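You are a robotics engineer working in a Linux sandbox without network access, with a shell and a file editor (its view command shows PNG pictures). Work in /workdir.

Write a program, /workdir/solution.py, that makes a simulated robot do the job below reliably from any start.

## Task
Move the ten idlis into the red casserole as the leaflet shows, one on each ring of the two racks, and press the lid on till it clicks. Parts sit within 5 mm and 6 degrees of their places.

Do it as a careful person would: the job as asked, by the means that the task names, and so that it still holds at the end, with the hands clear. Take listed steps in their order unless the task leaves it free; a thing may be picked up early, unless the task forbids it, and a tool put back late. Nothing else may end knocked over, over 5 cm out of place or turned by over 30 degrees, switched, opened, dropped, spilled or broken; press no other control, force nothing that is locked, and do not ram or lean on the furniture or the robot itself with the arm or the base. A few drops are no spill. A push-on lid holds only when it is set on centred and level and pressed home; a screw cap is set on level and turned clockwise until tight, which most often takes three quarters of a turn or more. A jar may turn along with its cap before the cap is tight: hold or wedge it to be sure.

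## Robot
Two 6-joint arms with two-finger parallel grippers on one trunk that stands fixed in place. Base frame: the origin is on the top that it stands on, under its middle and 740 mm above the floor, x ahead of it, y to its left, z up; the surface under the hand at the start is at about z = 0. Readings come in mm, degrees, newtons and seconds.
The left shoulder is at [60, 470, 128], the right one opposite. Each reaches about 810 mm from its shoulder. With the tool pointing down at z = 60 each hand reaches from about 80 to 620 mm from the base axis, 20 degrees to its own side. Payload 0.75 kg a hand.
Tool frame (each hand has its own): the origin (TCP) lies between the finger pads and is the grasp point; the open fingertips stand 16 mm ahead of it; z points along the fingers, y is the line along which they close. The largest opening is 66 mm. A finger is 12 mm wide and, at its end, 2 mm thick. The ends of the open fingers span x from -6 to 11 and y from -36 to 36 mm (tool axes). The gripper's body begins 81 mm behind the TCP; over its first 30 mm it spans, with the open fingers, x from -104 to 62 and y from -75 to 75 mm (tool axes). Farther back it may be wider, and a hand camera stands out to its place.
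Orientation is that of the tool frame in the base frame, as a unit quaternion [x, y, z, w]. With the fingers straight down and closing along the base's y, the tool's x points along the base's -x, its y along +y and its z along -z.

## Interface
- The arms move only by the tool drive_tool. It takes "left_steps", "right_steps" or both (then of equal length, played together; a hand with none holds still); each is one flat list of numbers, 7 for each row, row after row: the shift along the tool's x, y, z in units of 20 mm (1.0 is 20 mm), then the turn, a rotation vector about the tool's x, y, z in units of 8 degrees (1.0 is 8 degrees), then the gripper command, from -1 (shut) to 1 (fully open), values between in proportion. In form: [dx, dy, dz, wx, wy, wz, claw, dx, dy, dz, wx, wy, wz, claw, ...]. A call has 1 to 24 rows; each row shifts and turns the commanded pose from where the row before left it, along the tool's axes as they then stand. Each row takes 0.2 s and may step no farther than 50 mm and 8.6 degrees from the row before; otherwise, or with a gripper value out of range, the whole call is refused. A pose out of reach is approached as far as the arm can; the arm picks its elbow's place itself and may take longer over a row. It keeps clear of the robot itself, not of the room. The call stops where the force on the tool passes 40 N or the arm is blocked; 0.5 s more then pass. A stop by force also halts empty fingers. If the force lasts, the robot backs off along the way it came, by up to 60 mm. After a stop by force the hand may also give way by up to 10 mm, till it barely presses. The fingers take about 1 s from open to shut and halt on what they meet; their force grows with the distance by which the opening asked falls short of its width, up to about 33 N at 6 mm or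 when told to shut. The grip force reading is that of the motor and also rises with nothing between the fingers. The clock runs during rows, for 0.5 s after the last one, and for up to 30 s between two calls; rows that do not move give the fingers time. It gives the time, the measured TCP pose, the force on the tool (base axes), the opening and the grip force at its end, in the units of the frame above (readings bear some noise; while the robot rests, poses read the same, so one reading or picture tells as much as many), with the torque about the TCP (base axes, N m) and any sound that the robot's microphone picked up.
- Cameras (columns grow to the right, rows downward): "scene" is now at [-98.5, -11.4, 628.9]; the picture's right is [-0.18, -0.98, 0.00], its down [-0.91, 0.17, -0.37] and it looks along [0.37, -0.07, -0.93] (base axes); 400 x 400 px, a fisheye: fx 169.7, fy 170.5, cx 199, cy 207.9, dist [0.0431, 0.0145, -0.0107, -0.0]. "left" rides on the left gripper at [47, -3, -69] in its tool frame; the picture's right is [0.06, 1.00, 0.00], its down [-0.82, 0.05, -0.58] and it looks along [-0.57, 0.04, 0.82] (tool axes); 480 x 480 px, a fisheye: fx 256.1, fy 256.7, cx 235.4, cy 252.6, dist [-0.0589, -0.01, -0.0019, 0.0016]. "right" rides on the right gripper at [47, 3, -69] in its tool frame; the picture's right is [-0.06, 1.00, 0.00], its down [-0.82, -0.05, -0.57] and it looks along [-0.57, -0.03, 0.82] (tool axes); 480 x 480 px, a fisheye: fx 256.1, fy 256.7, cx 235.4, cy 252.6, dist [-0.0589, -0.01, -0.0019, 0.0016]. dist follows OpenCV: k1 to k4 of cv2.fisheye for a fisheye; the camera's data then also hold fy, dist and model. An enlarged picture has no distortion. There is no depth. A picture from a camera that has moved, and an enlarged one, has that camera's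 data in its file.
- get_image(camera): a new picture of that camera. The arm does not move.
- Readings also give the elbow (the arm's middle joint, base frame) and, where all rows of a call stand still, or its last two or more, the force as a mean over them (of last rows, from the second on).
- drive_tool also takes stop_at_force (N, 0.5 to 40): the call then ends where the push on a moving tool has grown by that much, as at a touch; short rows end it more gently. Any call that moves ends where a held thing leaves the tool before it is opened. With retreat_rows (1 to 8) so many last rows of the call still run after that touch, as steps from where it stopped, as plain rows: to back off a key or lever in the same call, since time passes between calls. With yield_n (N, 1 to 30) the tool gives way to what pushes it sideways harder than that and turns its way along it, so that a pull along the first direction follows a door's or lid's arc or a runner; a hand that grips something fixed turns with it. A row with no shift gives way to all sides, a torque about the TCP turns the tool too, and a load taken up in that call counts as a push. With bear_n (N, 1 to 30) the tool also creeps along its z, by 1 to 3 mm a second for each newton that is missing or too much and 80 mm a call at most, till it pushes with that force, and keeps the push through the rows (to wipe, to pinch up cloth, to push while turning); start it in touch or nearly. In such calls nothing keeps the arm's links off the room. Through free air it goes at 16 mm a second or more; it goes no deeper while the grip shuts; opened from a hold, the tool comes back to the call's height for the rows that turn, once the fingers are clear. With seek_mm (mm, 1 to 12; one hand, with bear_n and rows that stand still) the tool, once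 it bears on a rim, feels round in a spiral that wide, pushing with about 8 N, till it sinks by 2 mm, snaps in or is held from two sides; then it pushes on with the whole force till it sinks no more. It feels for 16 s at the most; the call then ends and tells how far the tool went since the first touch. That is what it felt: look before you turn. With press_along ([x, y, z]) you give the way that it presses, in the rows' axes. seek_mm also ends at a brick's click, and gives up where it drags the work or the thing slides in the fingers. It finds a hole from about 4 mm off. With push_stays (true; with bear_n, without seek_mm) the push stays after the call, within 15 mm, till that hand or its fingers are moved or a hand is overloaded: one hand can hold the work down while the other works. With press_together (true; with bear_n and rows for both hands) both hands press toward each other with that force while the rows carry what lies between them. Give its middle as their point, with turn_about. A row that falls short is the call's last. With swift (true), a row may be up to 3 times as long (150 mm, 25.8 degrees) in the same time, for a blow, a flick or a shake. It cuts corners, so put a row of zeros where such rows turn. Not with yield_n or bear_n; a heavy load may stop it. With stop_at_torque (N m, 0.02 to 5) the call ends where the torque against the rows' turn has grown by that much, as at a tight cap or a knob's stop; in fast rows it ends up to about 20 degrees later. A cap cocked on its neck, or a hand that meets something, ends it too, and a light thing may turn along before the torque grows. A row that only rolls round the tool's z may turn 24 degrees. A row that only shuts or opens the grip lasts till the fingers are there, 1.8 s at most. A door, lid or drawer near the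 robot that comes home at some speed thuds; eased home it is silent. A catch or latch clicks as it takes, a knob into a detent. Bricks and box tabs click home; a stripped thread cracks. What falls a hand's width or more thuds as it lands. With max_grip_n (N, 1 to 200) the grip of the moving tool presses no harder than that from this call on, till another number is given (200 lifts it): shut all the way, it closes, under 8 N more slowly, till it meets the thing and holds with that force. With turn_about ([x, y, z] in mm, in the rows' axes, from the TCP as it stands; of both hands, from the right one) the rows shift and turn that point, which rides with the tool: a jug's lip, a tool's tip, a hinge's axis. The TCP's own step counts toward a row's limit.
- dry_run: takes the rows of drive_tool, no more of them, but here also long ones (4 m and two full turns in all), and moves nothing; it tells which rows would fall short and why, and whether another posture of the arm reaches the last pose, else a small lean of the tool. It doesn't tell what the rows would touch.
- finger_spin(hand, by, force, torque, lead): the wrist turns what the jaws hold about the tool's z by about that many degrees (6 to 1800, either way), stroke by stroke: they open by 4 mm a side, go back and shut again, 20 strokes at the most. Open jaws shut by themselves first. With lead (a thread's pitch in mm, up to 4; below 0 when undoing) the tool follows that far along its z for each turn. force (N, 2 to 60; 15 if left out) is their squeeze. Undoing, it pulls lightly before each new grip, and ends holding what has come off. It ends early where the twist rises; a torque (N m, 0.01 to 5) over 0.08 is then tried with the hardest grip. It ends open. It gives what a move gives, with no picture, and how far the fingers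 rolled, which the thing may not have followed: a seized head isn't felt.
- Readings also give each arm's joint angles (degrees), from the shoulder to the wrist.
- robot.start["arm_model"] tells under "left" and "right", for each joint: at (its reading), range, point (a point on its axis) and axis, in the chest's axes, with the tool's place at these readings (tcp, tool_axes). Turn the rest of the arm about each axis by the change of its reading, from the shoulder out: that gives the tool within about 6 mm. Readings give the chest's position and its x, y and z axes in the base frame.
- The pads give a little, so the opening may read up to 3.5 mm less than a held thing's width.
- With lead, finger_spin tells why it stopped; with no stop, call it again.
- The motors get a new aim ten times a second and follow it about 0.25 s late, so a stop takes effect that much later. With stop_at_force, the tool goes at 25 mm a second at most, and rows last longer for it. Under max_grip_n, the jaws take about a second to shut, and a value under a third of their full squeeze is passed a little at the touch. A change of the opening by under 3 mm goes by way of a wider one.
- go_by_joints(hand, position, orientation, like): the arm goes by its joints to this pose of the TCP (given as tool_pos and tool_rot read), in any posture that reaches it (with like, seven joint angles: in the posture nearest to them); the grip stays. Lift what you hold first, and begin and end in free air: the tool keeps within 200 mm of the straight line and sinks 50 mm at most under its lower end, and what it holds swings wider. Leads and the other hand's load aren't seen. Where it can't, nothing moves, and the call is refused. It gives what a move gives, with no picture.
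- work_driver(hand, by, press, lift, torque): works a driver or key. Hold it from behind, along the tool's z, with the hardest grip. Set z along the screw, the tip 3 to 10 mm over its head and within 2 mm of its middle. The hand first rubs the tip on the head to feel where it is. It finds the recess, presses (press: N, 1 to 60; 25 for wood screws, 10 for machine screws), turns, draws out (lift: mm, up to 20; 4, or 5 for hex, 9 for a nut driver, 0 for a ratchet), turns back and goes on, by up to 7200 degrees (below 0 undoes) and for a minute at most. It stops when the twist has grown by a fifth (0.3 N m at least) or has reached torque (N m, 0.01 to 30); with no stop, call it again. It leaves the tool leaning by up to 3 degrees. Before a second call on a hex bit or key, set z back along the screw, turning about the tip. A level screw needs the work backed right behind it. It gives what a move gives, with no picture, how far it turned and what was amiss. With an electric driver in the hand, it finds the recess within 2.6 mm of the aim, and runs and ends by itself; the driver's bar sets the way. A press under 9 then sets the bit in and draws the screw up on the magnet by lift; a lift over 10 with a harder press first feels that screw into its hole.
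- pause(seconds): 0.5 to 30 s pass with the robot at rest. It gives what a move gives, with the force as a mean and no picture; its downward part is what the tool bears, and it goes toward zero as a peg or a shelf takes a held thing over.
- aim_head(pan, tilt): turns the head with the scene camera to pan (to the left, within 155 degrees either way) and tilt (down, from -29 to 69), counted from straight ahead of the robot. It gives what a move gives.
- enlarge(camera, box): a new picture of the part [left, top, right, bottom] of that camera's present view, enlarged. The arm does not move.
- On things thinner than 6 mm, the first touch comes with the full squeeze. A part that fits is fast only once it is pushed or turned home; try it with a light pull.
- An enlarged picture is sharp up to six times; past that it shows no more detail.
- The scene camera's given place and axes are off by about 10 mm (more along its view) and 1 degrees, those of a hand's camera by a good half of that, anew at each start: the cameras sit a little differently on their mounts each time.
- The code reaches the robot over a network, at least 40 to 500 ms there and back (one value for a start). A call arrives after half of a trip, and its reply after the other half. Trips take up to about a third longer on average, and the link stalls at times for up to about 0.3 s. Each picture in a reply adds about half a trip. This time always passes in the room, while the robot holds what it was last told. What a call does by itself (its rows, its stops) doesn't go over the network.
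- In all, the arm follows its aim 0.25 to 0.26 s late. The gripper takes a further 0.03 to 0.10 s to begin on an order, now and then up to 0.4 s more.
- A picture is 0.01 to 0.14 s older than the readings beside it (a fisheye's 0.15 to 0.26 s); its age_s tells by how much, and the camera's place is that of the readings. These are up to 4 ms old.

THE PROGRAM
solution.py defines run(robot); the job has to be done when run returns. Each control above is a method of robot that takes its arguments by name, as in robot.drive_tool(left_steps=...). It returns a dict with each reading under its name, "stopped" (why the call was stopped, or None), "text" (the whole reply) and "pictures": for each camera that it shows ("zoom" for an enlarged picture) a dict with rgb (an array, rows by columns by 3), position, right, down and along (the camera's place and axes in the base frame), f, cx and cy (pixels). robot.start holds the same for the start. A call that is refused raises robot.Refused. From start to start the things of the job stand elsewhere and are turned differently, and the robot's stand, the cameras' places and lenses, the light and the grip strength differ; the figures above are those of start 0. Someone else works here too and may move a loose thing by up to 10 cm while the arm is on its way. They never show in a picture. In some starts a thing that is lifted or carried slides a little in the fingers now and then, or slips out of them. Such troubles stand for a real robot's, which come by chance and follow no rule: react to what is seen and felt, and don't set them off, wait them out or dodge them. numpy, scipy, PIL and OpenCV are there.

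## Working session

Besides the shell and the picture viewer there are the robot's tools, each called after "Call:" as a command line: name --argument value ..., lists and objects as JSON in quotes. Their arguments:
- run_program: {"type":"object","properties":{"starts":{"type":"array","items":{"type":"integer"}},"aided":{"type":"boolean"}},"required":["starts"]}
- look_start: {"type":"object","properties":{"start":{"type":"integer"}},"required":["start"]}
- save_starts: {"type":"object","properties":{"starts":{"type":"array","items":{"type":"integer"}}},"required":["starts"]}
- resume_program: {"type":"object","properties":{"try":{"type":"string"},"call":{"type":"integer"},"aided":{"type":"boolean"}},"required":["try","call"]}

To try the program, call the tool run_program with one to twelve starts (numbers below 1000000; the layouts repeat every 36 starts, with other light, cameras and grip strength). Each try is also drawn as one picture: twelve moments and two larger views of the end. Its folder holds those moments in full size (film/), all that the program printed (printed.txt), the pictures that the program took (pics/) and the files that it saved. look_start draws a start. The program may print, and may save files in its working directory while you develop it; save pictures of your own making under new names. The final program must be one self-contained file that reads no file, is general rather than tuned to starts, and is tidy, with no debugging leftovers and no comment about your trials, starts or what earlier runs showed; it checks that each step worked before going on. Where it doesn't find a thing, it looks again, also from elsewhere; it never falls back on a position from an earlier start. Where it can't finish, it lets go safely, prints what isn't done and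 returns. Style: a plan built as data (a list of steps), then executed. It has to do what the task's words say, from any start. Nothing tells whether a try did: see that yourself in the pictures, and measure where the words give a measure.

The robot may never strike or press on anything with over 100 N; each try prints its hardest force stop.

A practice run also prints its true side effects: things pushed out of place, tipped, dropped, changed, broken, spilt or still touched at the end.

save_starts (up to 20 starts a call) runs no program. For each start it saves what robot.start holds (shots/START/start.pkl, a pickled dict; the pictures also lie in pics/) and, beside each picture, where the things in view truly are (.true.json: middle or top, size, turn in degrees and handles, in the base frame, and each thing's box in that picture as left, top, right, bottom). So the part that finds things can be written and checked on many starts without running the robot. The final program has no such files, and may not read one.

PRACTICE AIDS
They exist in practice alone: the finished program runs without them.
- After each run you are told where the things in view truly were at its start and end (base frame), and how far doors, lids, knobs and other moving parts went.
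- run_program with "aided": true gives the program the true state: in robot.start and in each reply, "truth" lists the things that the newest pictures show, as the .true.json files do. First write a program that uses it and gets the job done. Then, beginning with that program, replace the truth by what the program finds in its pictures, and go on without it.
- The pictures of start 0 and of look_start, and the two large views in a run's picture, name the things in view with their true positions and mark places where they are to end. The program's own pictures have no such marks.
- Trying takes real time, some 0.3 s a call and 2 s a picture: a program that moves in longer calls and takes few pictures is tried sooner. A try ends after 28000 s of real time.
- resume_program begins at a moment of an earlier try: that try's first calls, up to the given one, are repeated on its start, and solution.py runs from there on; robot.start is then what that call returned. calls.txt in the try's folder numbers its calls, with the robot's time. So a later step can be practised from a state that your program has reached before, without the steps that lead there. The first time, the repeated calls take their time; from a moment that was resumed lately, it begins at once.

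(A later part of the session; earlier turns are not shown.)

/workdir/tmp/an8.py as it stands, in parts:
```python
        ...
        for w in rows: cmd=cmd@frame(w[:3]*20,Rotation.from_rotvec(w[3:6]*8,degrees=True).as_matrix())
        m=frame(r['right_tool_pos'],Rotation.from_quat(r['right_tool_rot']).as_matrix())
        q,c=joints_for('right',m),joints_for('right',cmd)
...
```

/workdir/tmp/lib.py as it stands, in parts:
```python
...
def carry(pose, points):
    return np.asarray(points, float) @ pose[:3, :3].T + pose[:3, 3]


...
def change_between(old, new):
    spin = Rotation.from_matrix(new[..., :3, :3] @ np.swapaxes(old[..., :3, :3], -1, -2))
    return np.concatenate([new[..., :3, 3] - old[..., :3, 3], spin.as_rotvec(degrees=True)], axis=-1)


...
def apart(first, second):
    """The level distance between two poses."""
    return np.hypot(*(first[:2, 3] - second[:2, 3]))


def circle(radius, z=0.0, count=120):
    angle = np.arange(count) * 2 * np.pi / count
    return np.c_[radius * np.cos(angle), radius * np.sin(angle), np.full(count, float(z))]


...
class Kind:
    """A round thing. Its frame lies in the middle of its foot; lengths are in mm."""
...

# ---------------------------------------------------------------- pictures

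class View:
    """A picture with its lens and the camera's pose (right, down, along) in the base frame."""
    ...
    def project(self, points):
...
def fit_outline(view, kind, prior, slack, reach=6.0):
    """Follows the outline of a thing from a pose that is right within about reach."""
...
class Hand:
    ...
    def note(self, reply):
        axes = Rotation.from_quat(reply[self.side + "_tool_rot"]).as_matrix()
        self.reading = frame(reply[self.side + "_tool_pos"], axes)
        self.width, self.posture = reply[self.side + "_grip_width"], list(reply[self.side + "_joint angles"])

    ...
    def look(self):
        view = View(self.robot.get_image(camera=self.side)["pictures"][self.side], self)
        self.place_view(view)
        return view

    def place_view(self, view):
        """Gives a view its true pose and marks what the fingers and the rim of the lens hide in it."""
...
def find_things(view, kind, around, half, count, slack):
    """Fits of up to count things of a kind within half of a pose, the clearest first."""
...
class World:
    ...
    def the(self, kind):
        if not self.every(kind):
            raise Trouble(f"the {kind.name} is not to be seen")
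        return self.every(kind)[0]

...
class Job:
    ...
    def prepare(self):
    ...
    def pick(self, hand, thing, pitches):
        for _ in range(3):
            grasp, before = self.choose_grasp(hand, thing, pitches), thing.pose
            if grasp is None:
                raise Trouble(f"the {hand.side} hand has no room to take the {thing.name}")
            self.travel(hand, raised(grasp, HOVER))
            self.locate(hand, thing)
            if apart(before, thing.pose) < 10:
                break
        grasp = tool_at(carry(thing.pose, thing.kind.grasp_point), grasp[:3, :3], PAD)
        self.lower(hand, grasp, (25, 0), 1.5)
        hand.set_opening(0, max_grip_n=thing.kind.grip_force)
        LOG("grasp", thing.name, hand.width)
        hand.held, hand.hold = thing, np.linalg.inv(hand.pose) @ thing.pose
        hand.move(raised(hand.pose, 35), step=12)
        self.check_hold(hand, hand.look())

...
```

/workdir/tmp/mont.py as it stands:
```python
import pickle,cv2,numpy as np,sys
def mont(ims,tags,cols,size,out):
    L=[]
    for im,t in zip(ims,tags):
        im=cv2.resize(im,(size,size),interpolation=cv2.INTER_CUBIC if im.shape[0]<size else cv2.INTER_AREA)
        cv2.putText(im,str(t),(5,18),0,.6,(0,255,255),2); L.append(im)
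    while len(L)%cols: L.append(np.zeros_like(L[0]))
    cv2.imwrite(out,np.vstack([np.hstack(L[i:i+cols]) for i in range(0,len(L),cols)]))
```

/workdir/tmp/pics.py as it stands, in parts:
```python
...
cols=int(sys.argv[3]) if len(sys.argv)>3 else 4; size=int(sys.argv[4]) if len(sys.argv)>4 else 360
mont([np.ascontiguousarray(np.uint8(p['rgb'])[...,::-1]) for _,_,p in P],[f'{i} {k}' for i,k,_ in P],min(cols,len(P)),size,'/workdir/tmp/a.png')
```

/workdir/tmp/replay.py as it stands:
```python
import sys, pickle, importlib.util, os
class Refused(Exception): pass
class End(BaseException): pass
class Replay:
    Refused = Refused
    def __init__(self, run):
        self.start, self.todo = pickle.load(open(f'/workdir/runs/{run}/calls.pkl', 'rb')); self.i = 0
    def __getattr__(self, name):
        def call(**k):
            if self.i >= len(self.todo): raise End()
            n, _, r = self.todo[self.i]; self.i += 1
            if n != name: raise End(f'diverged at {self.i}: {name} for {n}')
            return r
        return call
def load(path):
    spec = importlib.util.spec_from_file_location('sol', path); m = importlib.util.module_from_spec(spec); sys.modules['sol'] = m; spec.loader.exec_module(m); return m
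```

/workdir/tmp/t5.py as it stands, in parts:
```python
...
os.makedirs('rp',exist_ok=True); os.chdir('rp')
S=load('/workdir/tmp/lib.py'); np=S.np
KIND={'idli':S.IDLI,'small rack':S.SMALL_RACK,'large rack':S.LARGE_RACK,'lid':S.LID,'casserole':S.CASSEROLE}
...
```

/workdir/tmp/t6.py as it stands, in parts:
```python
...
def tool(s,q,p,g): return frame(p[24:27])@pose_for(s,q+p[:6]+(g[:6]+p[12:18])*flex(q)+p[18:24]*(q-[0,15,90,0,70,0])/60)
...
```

Call:
run_program --starts '[1,2,3,4,5]' --aided true

```text
start 1: the program ran to its end; ended at 182 s after 79 calls; force stops 0; side effects: none; picture: runs/017_start1/film.png
truly, at the start (base frame, mm): red casserole middle [399.0, -145.0, 45.0], turned -86.0 degrees; small rack middle [291.0, -401.0, 16.0], turned -86.0 degrees; small idli middle [376.0, 105.0, 17.0], turned -90.0 degrees; small idli middle [529.0, 384.0, 12.0], turned -98.0 degrees; small idli middle [144.0, 11.0, 12.0], turned -156.0 degrees; small idli middle [161.0, 219.0, 12.0], turned 171.0 degrees; small idli middle [334.0, 47.0, 17.0], turned 178.0 degrees; large rack middle [551.0, -527.0, 16.0], turned -93.0 degrees; small idli middle [647.0, 302.0, 12.0], turned 106.0 degrees; small idli middle [406.0, 383.0, 12.0], turned 86.0 degrees; small idli middle [281.0, 310.0, 12.0], turned 122.0 degrees; small idli middle [498.0, 47.0, 12.0], turned 155.0 degrees; small idli middle [699.0, 134.0, 12.0], turned -178.0 degrees; red lid middle [281.0, -677.0, 27.0], turned -103.0 degrees; muslin-lined steamer plate middle [315.0, 105.0, 17.0], turned -90.0 degrees; muslin-lined steamer plate middle [505.0, 235.0, 17.0], turned -90.0 degrees
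truly, at the end (base frame, mm): red casserole middle [401.0, -144.0, 45.0], turned -86.0 degrees; small rack middle [291.0, -401.0, 16.0], turned -86.0 degrees; small idli middle [376.0, 105.0, 17.0], turned -90.0 degrees; small idli middle [529.0, 384.0, 12.0], turned -98.0 degrees; small idli middle [144.0, 11.0, 12.0], turned -156.0 degrees; small idli middle [161.0, 219.0, 12.0], turned 171.0 degrees; small idli middle [334.0, 47.0, 17.0], turned 178.0 degrees; large rack middle [551.0, -527.0, 16.0], turned -93.0 degrees; small idli middle [647.0, 302.0, 12.0], turned 106.0 degrees; small idli middle [406.0, 383.0, 12.0], turned 86.0 degrees; small idli middle [281.0, 310.0, 12.0], turned 122.0 degrees; small idli middle [498.0, 47.0, 12.0], turned 155.0 degrees; small idli middle [699.0, 134.0, 12.0], turned -178.0 degrees; red lid middle [401.0, -144.0, 109.0], turned -19.0 degrees; leaflet middle [659.0, -158.0, 133.0], turned -86.0 degrees; muslin-lined steamer plate middle [315.0, 105.0, 17.0], turned -90.0 degrees

start 2: the program ran to its end; ended at 124 s after 62 calls; force stops 0; side effects: none; picture: runs/017_start2/film.png
truly, at the start (base frame, mm): red casserole middle [350.0, -150.0, 45.0], turned -90.0 degrees; small rack middle [260.0, -413.0, 16.0], turned 165.0 degrees; small idli middle [103.0, -18.0, 12.0], turned -95.0 degrees; small idli middle [157.0, 245.0, 12.0], turned -57.0 degrees; small idli middle [266.0, 141.0, 17.0], turned 44.0 degrees; small idli middle [189.0, 31.0, 12.0], turned 129.0 degrees; small idli middle [465.0, 29.0, 12.0], turned 151.0 degrees; large rack middle [575.0, -594.0, 16.0], turned -132.0 degrees; small idli middle [669.0, 286.0, 12.0], turned -153.0 degrees; small idli middle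 [445.0, 387.0, 12.0], turned 74.0 degrees; small idli middle [245.0, 250.0, 12.0], turned 87.0 degrees; small idli middle [653.0, 194.0, 12.0], turned -1.0 degrees; small idli middle [524.0, 177.0, 17.0], turned 153.0 degrees; red lid middle [239.0, -695.0, 27.0], turned -3.0 degrees; muslin-lined steamer plate middle [315.0, 105.0, 17.0], turned -90.0 degrees; muslin-lined steamer plate middle [505.0, 235.0, 17.0], turned -90.0 degrees
truly, at the end (base frame, mm): red casserole middle [351.0, -149.0, 45.0], turned -90.0 degrees; small rack middle [260.0, -413.0, 16.0], turned 165.0 degrees; small idli middle [103.0, -18.0, 12.0], turned -95.0 degrees; small idli middle [157.0, 245.0, 12.0], turned -57.0 degrees; small idli middle [266.0, 141.0, 17.0], turned 44.0 degrees; small idli middle [189.0, 31.0, 12.0], turned 129.0 degrees; small idli middle [465.0, 29.0, 12.0], turned 151.0 degrees; large rack middle [575.0, -594.0, 16.0], turned -132.0 degrees; small idli middle [669.0, 286.0, 12.0], turned -153.0 degrees; small idli middle [445.0, 387.0, 12.0], turned 74.0 degrees; small idli middle [245.0, 250.0, 12.0], turned 87.0 degrees; small idli middle [653.0, 194.0, 12.0], turned -1.0 degrees; small idli middle [524.0, 177.0, 17.0], turned 153.0 degrees; red lid middle [351.0, -149.0, 109.0], turned 98.0 degrees; leaflet middle [630.0, -122.0, 133.0], turned -94.0 degrees; muslin-lined steamer plate middle [315.0, 105.0, 17.0], turned -90.0 degrees

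start 3: the program ran to its end; ended at 135 s after 69 calls; force stops 0; side effects: none; picture: runs/017_start3/film.png
truly, at the start (base frame, mm): red casserole middle [317.0, -154.0, 45.0], turned -88.0 degrees; small rack middle [249.0, -410.0, 16.0], turned -98.0 degrees; small idli middle [427.0, 22.0, 12.0], turned -179.0 degrees; small idli middle [503.0, -105.0, 12.0], turned -55.0 degrees; small idli middle [110.0, 181.0, 12.0], turned -10.0 degrees; small idli middle [143.0, -72.0, 12.0], turned -91.0 degrees; small idli middle [334.0, 47.0, 17.0], turned 178.0 degrees; large rack middle [562.0, -500.0, 16.0], turned -92.0 degrees; small idli middle [621.0, 145.0, 12.0], turned -130.0 degrees; small idli middle [624.0, 338.0, 12.0], turned 137.0 degrees; small idli middle [281.0, 259.0, 12.0], turned 44.0 degrees; small idli middle [353.0, 379.0, 12.0], turned 43.0 degrees; small idli middle [505.0, 71.0, 12.0], turned 6.0 degrees; red lid middle [316.0, -692.0, 27.0], turned -87.0 degrees; muslin-lined steamer plate middle [315.0, 105.0, 17.0], turned -90.0 degrees; muslin-lined steamer plate middle [505.0, 235.0, 17.0], turned -90.0 degrees
truly, at the end (base frame, mm): red casserole middle [318.0, -151.0, 45.0], turned -88.0 degrees; small rack middle [249.0, -410.0, 16.0], turned -98.0 degrees; small idli middle [427.0, 22.0, 12.0], turned -179.0 degrees; small idli middle [503.0, -105.0, 12.0], turned -55.0 degrees; small idli middle [110.0, 181.0, 12.0], turned -10.0 degrees; small idli middle [143.0, -72.0, 12.0], turned -91.0 degrees; small idli middle [334.0, 47.0, 17.0], turned 178.0 degrees; large rack middle [562.0, -500.0, 16.0], turned -92.0 degrees; small idli middle [621.0, 145.0, 12.0], turned -130.0 degrees; small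 idli middle [624.0, 338.0, 12.0], turned 137.0 degrees; small idli middle [281.0, 259.0, 12.0], turned 44.0 degrees; small idli middle [353.0, 379.0, 12.0], turned 43.0 degrees; small idli middle [505.0, 71.0, 12.0], turned 6.0 degrees; red lid middle [318.0, -151.0, 109.0], turned 13.0 degrees; muslin-lined steamer plate middle [315.0, 105.0, 17.0], turned -90.0 degrees; leaflet middle [659.0, -132.0, 133.0], turned -89.0 degrees

start 4: the program ran to its end; ended at 114 s after 59 calls; force stops 0; side effects: none; picture: runs/017_start4/film.png
truly, at the start (base frame, mm): red casserole middle [327.0, -87.0, 45.0], turned -88.0 degrees; small rack middle [314.0, -337.0, 16.0], turned -1.0 degrees; small idli middle [496.0, -32.0, 12.0], turned -174.0 degrees; small idli middle [334.0, 212.0, 17.0], turned -23.0 degrees; small idli middle [166.0, 179.0, 12.0], turned -98.0 degrees; small idli middle [297.0, 318.0, 12.0], turned 96.0 degrees; small idli middle [334.0, 97.0, 17.0], turned 178.0 degrees; large rack middle [622.0, -540.0, 16.0], turned -90.0 degrees; small idli middle [674.0, 393.0, 12.0], turned -82.0 degrees; small idli middle [550.0, 134.0, 12.0], turned -57.0 degrees; small idli middle [406.0, 423.0, 12.0], turned -69.0 degrees; small idli middle [456.0, 249.0, 17.0], turned 86.0 degrees; small idli middle [615.0, 237.0, 14.0], turned -140.0 degrees; red lid middle [346.0, -598.0, 27.0], turned -179.0 degrees; muslin-lined steamer plate middle [315.0, 155.0, 17.0], turned -90.0 degrees; leaflet middle [648.0, -149.0, 133.0], turned -89.0 degrees
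truly, at the end (base frame, mm): red casserole middle [327.0, -87.0, 45.0], turned -88.0 degrees; small rack middle [314.0, -337.0, 16.0], turned -1.0 degrees; small idli middle [496.0, -32.0, 12.0], turned -174.0 degrees; small idli middle [334.0, 212.0, 17.0], turned -23.0 degrees; small idli middle [166.0, 179.0, 12.0], turned -98.0 degrees; small idli middle [297.0, 318.0, 12.0], turned 96.0 degrees; small idli middle [334.0, 97.0, 17.0], turned 178.0 degrees; large rack middle [622.0, -540.0, 16.0], turned -90.0 degrees; small idli middle [674.0, 393.0, 12.0], turned -82.0 degrees; small idli middle [550.0, 134.0, 12.0], turned -57.0 degrees; small idli middle [406.0, 423.0, 12.0], turned -69.0 degrees; small idli middle [456.0, 249.0, 17.0], turned 86.0 degrees; small idli middle [615.0, 237.0, 14.0], turned -140.0 degrees; red lid middle [327.0, -87.0, 109.0], turned -101.0 degrees; muslin-lined steamer plate middle [315.0, 155.0, 17.0], turned -90.0 degrees; leaflet middle [648.0, -149.0, 133.0], turned -89.0 degrees

start 5: the program ran to its end; ended at 109 s after 58 calls; force stops 0; side effects: none; picture: runs/017_start5/film.png
truly, at the start (base frame, mm): red casserole middle [365.0, -154.0, 45.0], turned -92.0 degrees; small rack middle [335.0, -406.0, 16.0], turned -89.0 degrees; small idli middle [291.0, 265.0, 12.0], turned -42.0 degrees; small idli middle [334.0, 162.0, 17.0], turned -23.0 degrees; small idli middle [266.0, 141.0, 17.0], turned 44.0 degrees; small idli middle [134.0, 68.0, 12.0], turned 59.0 degrees; small idli middle [334.0, 47.0, 17.0], turned 178.0 degrees; large rack middle [593.0, -534.0, 16.0], turned 74.0 degrees; small idli middle [463.0, 20.0, 12.0], turned -172.0 degrees; small idli middle [660.0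, 145.0, 12.0], turned -158.0 degrees; small idli middle [375.0, 361.0, 12.0], turned -178.0 degrees; small idli middle [697.0, 240.0, 12.0], turned 33.0 degrees; small idli middle [501.0, 107.0, 12.0], turned 83.0 degrees; red lid middle [261.0, -676.0, 27.0], turned -76.0 degrees; muslin-lined steamer plate middle [315.0, 105.0, 17.0], turned -90.0 degrees; muslin-lined steamer plate middle [505.0, 235.0, 17.0], turned -90.0 degrees
truly, at the end (base frame, mm): red casserole middle [366.0, -154.0, 45.0], turned -92.0 degrees; small rack middle [335.0, -406.0, 16.0], turned -89.0 degrees; small idli middle [291.0, 265.0, 12.0], turned -42.0 degrees; small idli middle [334.0, 162.0, 17.0], turned -23.0 degrees; small idli middle [266.0, 141.0, 17.0], turned 44.0 degrees; small idli middle [134.0, 68.0, 12.0], turned 59.0 degrees; small idli middle [334.0, 47.0, 17.0], turned 178.0 degrees; large rack middle [593.0, -534.0, 16.0], turned 74.0 degrees; small idli middle [463.0, 20.0, 12.0], turned -172.0 degrees; small idli middle [660.0, 145.0, 12.0], turned -158.0 degrees; small idli middle [375.0, 361.0, 12.0], turned -178.0 degrees; small idli middle [697.0, 240.0, 12.0], turned 33.0 degrees; small idli middle [501.0, 107.0, 12.0], turned 83.0 degrees; red lid middle [366.0, -154.0, 109.0], turned 13.0 degrees; leaflet middle [662.0, -124.0, 133.0], turned -90.0 degrees; muslin-lined steamer plate middle [315.0, 105.0, 17.0], turned -90.0 degrees
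```

```bash
cd /workdir; for s in 1 2 3 4 5; do echo == $s; grep -v "settle\|grasp" runs/017_start$s/log.txt | cut -c1-200; done
```

```text
== 1
 30 locate casserole 0.99 1.00 off [ 3.2  1.9 -0.1]
 32 locate lid 0.68 1.00 off [ 8.8 -1.1 -1.6]
 37 hold 41.20 0.33 1.00 [-1.4  1.2  0.1 -0.  -0.   0. ] off [ 9.1 -2.1 -1.4]
 40 hold 41.20 0.35 1.00 [ 2.7 -0.3  0.1 -0.3 -0.9  0. ] off [1.5 1.2 1. ]
 46 yield 5 above [ 410.2 -140.   146.6] [-1.2, 0.0, 0.1] lid-pot [ 6.  1. 74.  1.] [399.0, -145.0, 45.0, 0] ]
 47 set [ 408.9 -139.4  140.8] [-3.6, -0.5, 10.5] lid-pot [ 4.  3. 68.  2.] [400.0, -145.0, 45.0, 0] ]
 48 press 15 [ 408.9 -139.2  140.6] [-3.9, -1.6, 12.8] lid-pot [ 4.  3. 68.  2.] [400.0, -145.0, 45.0, 0] ]
 49 press 22 [ 408.7 -138.8  140.5] [-5.0, -3.4, 22.7] lid-pot [ 4.  3. 68.  2.] [400.0, -145.0, 45.0, 0] ]
 50 press 30 [ 408.7 -138.7  140.3] [-5.7, -5.1, 29.2] lid-pot [ 5.  2. 68.  2.] [400.0, -144.0, 45.0, 0] ]
 51 still [ 408.8 -138.7  140.3] [-4.7, -4.3, 29.5] lid-pot [ 5.  2. 68.  2.] [400.0, -144.0, 45.0, 0] ]
 52 up [ 405.6 -141.7  147.3] [1.7, 1.1, -4.3] lid-pot [ 1. -1. 75.  2.] [400.0, -144.0, 45.0, 0] ]
 54 hold 41.20 0.32 1.00 [ 1.2 -1.  -0.7  0.8  0.6 -0.2] off [1.  0.2 0.7]
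 58 yield 3.5 above [ 406.6 -135.6  150.2] [-0.7, 1.2, -5.7] lid-pot [ 1.  5. 78.  1.] [400.0, -144.0, 45.0, 0] ]
 59 set [ 407.7 -137.8  139.8] [-0.6, -2.2, 6.1] lid-pot [ 3.  3. 67.  2.] [400.0, -144.0, 45.0, 0] ]
 60 press 15 [ 408.  -137.9  139.7] [-3.6, -5.6, 14.3] lid-pot [ 3.  3. 67.  2.] [400.0, -144.0, 45.0, 0] ]
 61 press 22 [ 408.2 -138.1  139.6] [-3.2, -2.2, 20.3] lid-pot [ 4.  3. 67.  2.] [400.0, -144.0, 45.0, 0] ]
 62 press 30 [ 408.3 -138.   139.2] [-4.4, -4.6, 29.3] lid-pot [ 3.  3. 67.  1.] [401.0, -144.0, 45.0, 0] ]
 63 still [ 408.4 -138.   139.2] [-4.2, -3.6, 29.7] lid-pot [ 3.  3. 67.  1.] [401.0, -144.0, 45.0, 0] ]
 64 up [ 406.7 -141.6  143.9] [3.2, 2.5, -5.2] lid-pot [ 1. -1. 72.  1.] [401.0, -144.0, 45.0, 0] ]
 66 hold 40.90 0.31 1.00 [ 0.7  0.5 -0.6 -0.1  0.4  0. ] off [1.4 0.9 0.2]
 69 yield 2.5 above [ 405.2 -140.4  147.1] [5.9, 7.0, -1.7] lid-pot [-1.  0. 75.  1.] [401.0, -144.0, 45.0, 0] ]
 70 set [ 405.7 -140.7  137.8] [0.7, 0.9, 1.6] lid-pot [ 0.  0. 66.  0.] [401.0, -144.0, 45.0, 0] ]
 71 press 15 [ 406.4 -140.3  137.1] [-3.0, -4.2, 13.9] lid-pot [ 0.  0. 65.  0.] [401.0, -144.0, 45.0, 0] ]
 72 ODD drive_tool None [('heard', 'snap')]
 72 press 22 [ 406.  -140.8  136.2] [-3.2, -2.7, 21.5] lid-pot [ 0.  0. 64.  0.] [401.0, -144.0, 45.0, 0] ]
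heard: snap
 73 still [ 406.1 -140.8  136.2] [-2.2, -3.0, 21.6] lid-pot [ 0.  0. 64.  0.] [401.0, -144.0, 45.0, 0] ]
 74 relaxed [ 406.1 -140.8  136.2] [-3.7, -2.4, 21.8] lid-pot [ 0.  0. 64.  0.] [401.0, -144.0, 45.0, 0] ]
 75 open [ 399.5 -135.7  125.6] [-4.3, -0.2, 10.6] lid-pot [ 0.  0. 64.  0.] [401.0, -144.0, 45.0, 0] ]
 77 up [ 398.2 -137.1  150.5] [-0.1, 0.4, -3.9] lid-pot [ 0.  0. 64.  0.] [401.0, -144.0, 45.0, 0] ]
== 2
 30 locate casserole 0.86 1.00 off [ 0.  -2.7  0.5]
 32 locate lid 0.56 1.00 off [-0.  -1.  -1.4]
 37 hold 40.40 0.19 1.00 [-0.8  0.7 -0.3  0.  -0.2 -0. ] off [ 0.2 -1.2 -0.7]
 40 hold 40.40 0.19 0.86 [-0.7 -0.2  0.2 -0.1  0.2  0. ] off [ 0.5 -1.7  0.2]
 42 yield 5 above [ 355.7 -152.6  147.3] [0.4, 1.3, -0.8] lid-pot [ 5. -1. 75.  0.] [350.0, -150.0, 45.0, 0] ]
 43 set [ 354.5 -151.7  138.6] [-2.1, -0.5, 8.3] lid-pot [ 4.  0. 67.  1.] [350.0, -150.0, 45.0, 0] ]
 44 press 15 [ 354.5 -151.3  138.2] [-3.7, -1.0, 13.8] lid-pot [ 4.  1. 67.  1.] [350.0, -150.0, 45.0, 0] ]
 45 press 22 [ 354.6 -151.2  138.4] [-3.5, -2.9, 21.7] lid-pot [ 4.  1. 67.  1.] [350.0, -150.0, 45.0, 0] ]
 46 press 30 [ 354.5 -151.   138. ] [-6.3, -5.1, 30.7] lid-pot [ 4.  1. 67.  1.] [350.0, -150.0, 45.0, 0] ]
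 47 still [ 354.5 -151.   138. ] [-4.8, -3.8, 29.9] lid-pot [ 4.  1. 67.  1.] [350.0, -150.0, 45.0, 0] ]
 48 up [ 350.1 -154.3  145.5] [0.9, 1.1, -5.6] lid-pot [-2. -2. 74.  0.] [351.0, -150.0, 45.0, 0] ]
 50 hold 40.40 0.17 0.00 [0. 0. 0. 0. 0. 0.] off [ 1.1 -1.2 -0.2]
 52 yield 3.5 above [ 350.8 -148.9  147.8] [-4.4, -4.3, -4.0] lid-pot [-2.  2. 76.  3.] [351.0, -150.0, 45.0, 0] ]
 53 set [ 351.8 -150.7  137.9] [-1.2, -2.0, 4.7] lid-pot [ 0.  1. 66.  1.] [351.0, -150.0, 45.0, 0] ]
 54 press 15 [ 352.3 -150.5  136.7] [-2.5, -2.4, 16.0] lid-pot [ 0.  1. 65.  0.] [351.0, -150.0, 45.0, 0] ]
 55 ODD drive_tool None [('heard', 'snap')]
 55 press 22 [ 352.  -151.3  135.5] [-4.5, -5.1, 25.8] lid-pot [ 0.  0. 64.  0.] [351.0, -150.0, 45.0, 0] ]
heard: snap
 56 still [ 352.  -151.3  135.5] [-5.0, -5.4, 24.2] lid-pot [ 0.  0. 64.  0.] [351.0, -150.0, 45.0, 0] ]
 57 relaxed [ 352.  -151.3  135.5] [-3.7, -4.2, 24.7] lid-pot [ 0.  0. 64.  0.] [351.0, -150.0, 45.0, 0] ]
 58 open [ 357.5 -159.3  125.2] [0.6, -4.2, 11.3] lid-pot [ 0.  0. 64.  0.] [351.0, -149.0, 45.0, 0] ]
 60 up [ 354.9 -162.9  149.7] [0.3, 0.4, -3.9] lid-pot [ 0.  0. 64.  0.] [351.0, -149.0, 45.0, 0] ]
== 3
 30 locate casserole 0.99 1.00 off [ 3.9  0.6 -1. ]
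 32 locate lid 0.64 0.98 off [ 1.1 -0.1  0.4]
 34 locate lid 0.68 1.00 off [0.8 0.2 1. ]
 39 hold 40.90 0.33 1.00 [ 1.8 -0.3  0.  -1.  -0.9  0.2] off [-2.   0.2  0.9]
 42 hold 40.90 0.35 1.00 [-0.2  0.3  0.2  0.1  0.2 -0. ] off [ 3.  -0.6 -1.7]
 47 bear 5 above [ 327.3 -149.5  147.1] [-0.5, -0.1, -0.8] lid-pot [ 5.  1. 77.  0.] [317.0, -154.0, 45.0, 0] ]
 48 set [ 327.5 -149.2  137.8] [-0.6, -0.3, 5.8] lid-pot [ 5.  2. 68.  2.] [317.0, -154.0, 45.0, 0] ]
 49 press 15 [ 327.2 -148.6  137.4] [-4.5, -3.1, 14.0] lid-pot [ 5.  2. 68.  2.] [317.0, -154.0, 45.0, 0] ]
 50 press 22 [ 327.3 -148.2  137.3] [-6.9, -8.1, 22.5] lid-pot [ 4.  2. 67.  2.] [318.0, -153.0, 45.0, 0] ]
 51 press 30 [ 327.5 -147.8  136.8] [-9.1, -9.9, 29.5] lid-pot [ 4.  2. 67.  2.] [318.0, -153.0, 45.0, 0] ]
 52 still [ 327.5 -147.6  136.8] [-10.3, -9.3, 28.9] lid-pot [ 4.  2. 67.  2.] [318.0, -153.0, 45.0, 0] ]
 53 up [ 328.7 -149.7  148.8] [0.7, 1.6, -5.9] lid-pot [ 6. -1. 79.  1.] [318.0, -153.0, 45.0, 0] ]
 55 hold 40.60 0.35 1.00 [-1.4 -0.9 -0.5  0.3  0.3 -0.1] off [ 5.7 -0.1 -0.2]
 59 bear 3.5 above [ 320.8 -147.5  145.7] [-3.5, -4.3, -4.4] lid-pot [-3.  1. 76.  0.] [318.0, -153.0, 45.0, 0] ]
 60 set [ 322.6 -147.7  135.1] [0.7, 0.6, 2.9] lid-pot [ 0.  0. 66.  0.] [317.0, -152.0, 45.0, 0] ]
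 61 press 15 [ 323.1 -147.3  134.8] [-0.4, -3.7, 13.6] lid-pot [ 1.  1. 65.  0.] [317.0, -152.0, 45.0, 0] ]
 62 ODD drive_tool None [('heard', 'snap')]
 62 press 22 [ 323.  -148.   133.7] [-5.1, -7.4, 21.0] lid-pot [ 0.  0. 64.  0.] [317.0, -152.0, 45.0, 0] ]
heard: snap
 63 still [ 323.  -148.   133.7] [-4.8, -6.9, 20.2] lid-pot [ 0.  0. 64.  0.] [317.0, -152.0, 45.0, 0] ]
 64 relaxed [ 323.  -147.9  133.7] [-4.9, -6.9, 20.2] lid-pot [ 0.  1. 64.  0.] [318.0, -152.0, 45.0, 0] ]
 65 open [ 322.4 -146.4  123.6] [0.1, 1.1, 6.5] lid-pot [ 0.  0. 64.  0.] [318.0, -151.0, 45.0, 0] ]
 67 up [ 320.9 -147.7  153.4] [0.6, 1.5, -3.9] lid-pot [ 0.  0. 64.  0.] [318.0, -151.0, 45.0, 0] ]
== 4
 30 locate casserole 0.97 1.00 off [ 0.2 -1.4  0.6]
 32 locate lid 0.64 1.00 off [-1.1 -1.4 -0.5]
 37 hold 40.80 0.35 1.00 [-0.6  0.3 -0.4  0.1 -0.3 -0. ] off [-0.8 -1.5 -0.4]
 39 hold 40.80 0.33 1.00 [ 1.3 -0.6  0.1 -0.4 -0.4  0.1] off [ 0.2 -2.1  0.1]
 45 top 5 above [335.3 -83.4 148.7] [3.4, 5.2, -2.3] lid-pot [ 6.  2. 76.  1.] [327.0, -87.0, 45.0, 0] 1]
 46 set [333.8 -83.7 139.5] [-1.7, -2.7, 9.5] lid-pot [ 4.  2. 67.  1.] [327.0, -87.0, 45.0, 0] 1]
 48 let go [334.2 -84.4 176.9] [0.9, 1.5, -3.3] lid-pot [ 0.  0. 65.  0.] [327.0, -87.0, 45.0, 0] 1]
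 53 press 15 [335.3 -85.1 154.1] [-1.1, -0.9, 18.0] lid-pot [ 0.  0. 65.  0.] [327.0, -87.0, 45.0, 0] 1]
 54 ODD drive_tool None [('heard', 'snap')]
 54 press 22 [334.8 -85.5 153.1] [-4.2, -5.0, 23.1] lid-pot [ 0.  0. 64.  0.] [327.0, -87.0, 45.0, 0] 1]
heard: snap
 55 up [334.8 -85.5 180.1] [-4.3, -6.6, -2.2] lid-pot [ 0.  0. 64.  0.] [327.0, -87.0, 45.0, 0] 1]
== 5
 30 locate casserole 0.97 1.00 off [ 2.8 -4.2 -0.3]
 32 locate lid 0.67 1.00 off [-2.3 -2.7 -0.3]
 37 hold 41.50 0.33 1.00 [-0.8  0.6 -0.2 -0.1 -0.2  0. ] off [-0.8 -2.9 -0.3]
 40 hold 41.50 0.33 0.96 [ 0.6 -0.5  0.1 -0.3 -0.1  0. ] off [ 2.6 -3.5  0.5]
 45 top 5 above [ 373.7 -156.5  149.1] [3.5, 3.6, -2.6] lid-pot [ 4. -1. 77.  0.] [365.0, -154.0, 45.0, 0] ]
 46 set [ 373.9 -154.9  139.4] [-1.0, 1.3, 5.5] lid-pot [ 5.  1. 67.  2.] [365.0, -154.0, 45.0, 0] ]
 48 let go [ 373.7 -155.1  176.5] [0.0, 1.1, -2.5] lid-pot [ 1.  0. 65.  0.] [365.0, -154.0, 45.0, 0] ]
 52 press 15 [ 376.5 -155.6  153.5] [-1.9, -2.7, 16.7] lid-pot [ 1.  0. 65.  0.] [365.0, -154.0, 45.0, 0] ]
 53 ODD drive_tool None [('heard', 'snap')]
 53 press 22 [ 376.  -156.   152.5] [-4.8, -5.7, 23.7] lid-pot [ 0.  0. 64.  0.] [366.0, -154.0, 45.0, 0] ]
heard: snap
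 54 up [ 375.7 -156.3  179.9] [-3.3, -3.5, -3.1] lid-pot [ 0.  0. 64.  0.] [366.0, -154.0, 45.0, 0] ]
```

```bash
cd /workdir/tmp && cat > t9.py <<'EOF'
from replay import *
os.makedirs('rp',exist_ok=True); os.chdir('rp')
S=load('/workdir/tmp/lib.py'); np=S.np; cv2=S.cv2
from scipy.optimize import least_squares
data=[]
for run in ['017_start3','017_start4','017_start5']:
    rob=Replay(run); job=S.Job(rob); w=job.world; calls=rob.todo
    looks=[]; l0=w.head.look
    w.head.look=lambda: (looks.append(l0()),looks[-1])[1]
    job.prepare(); h=job.right; lid=w.the(S.LID)
    v=looks[0]
    for f in S.find_things(v,S.IDLI,S.TABLE,S.TABLE_HALF,25,S.LEVEL)[8:]: print('   ',f.pose[:3,3],round(f.shown,2),round(f.matched,2))
    pose=None
    for i,(n,k,r) in enumerate(calls,1):
        if 'right_tool_pos' in r: h.note(r)
        if n=='get_image' and k['camera']=='right' and i<43:
            v=S.View(r['pictures']['right'],h); h.place_view(v)
            if h.width>60:
                if S.apart(v.pose,lid.pose)>150: continue
                f=S.find_things(v,S.LID,lid.pose,20,1,S.LEVEL)
                if not f: continue
                f=f[0]; lid.pose=f.pose; g=None
            else:
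                if g is None: g=np.linalg.inv(last)@lid.pose
                f=S.fit_outline(v,S.LID,v.tool@g,np.array([5,5,5,2,2,2]))
            K=S.Kind('k',[(20.5,47),(20.5,43),(19,51),(15,54)],S.PALE,[(0,21,0,54)])
            fk=S.fit_outline(v,K,f.pose,np.array([5,5,5,.1,.1,1]),4)
            print(run,i,round(f.shown,2),round(fk.shown,2),round(fk.matched,2),S.change_between(f.pose,fk.pose)[:3])
            data.append((v,f.pose,fk.marks))
        if n=='drive_tool' and k.get('max_grip_n'): last=h.pose
def prof(p): 
    a=np.radians(np.arange(-90,91,15)); return [(p[0]-p[2]+p[2]*np.cos(x),p[1]+p[3]*np.sin(x)) for x in a]
def res(p):
    O=np.vstack([S.circle(r,z,96) for r,z in prof(p)]); out=[]
    for v,pose,m in data:
        px=v.project(S.carry(pose,O)); out.append((px@m.across.T).max(0)-(m.pixels*m.across).sum(1))
    return np.concatenate(out)
r=least_squares(res,[20.5,48,5,6],loss='soft_l1'); print(r.x,np.median(abs(r.fun)))
from mont import mont
ims=[]
for v,pose,m in data[:8]:
    x,y=m.pixels.mean(0).astype(int); im=cv2.resize(np.uint8(v.rgb.clip(0,255))[y-90:y+90,x-90:x+90,::-1],None,fx=2,fy=2)
    for u,t in m.pixels: cv2.circle(im,(int((u-x+90)*2),int((t-y+90)*2)),1,(255,0,0),-1)
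    ims.append(im)
mont(ims,range(8),4,300,'/workdir/tmp/a.png')
EOF
PYTHONPATH=/workdir/tmp python t9.py
```

```text
Traceback (most recent call last):
  File "/workdir/tmp/t9.py", line 3, in <module>
    S=load('/workdir/tmp/lib.py'); np=S.np; cv2=S.cv2
  File "/workdir/tmp/replay.py", line 16, in load
    spec = importlib.util.spec_from_file_location('sol', path); m = importlib.util.module_from_spec(spec); sys.modules['sol'] = m; spec.loader.exec_module(m); return m
                                                                                                                                   ~~~~~~~~~~~~~~~~~~~~~~~^^^
  File "/workdir/tmp/lib.py", line 5, in <module>
    import cv2
ModuleNotFoundError: No module named 'cv2'
```

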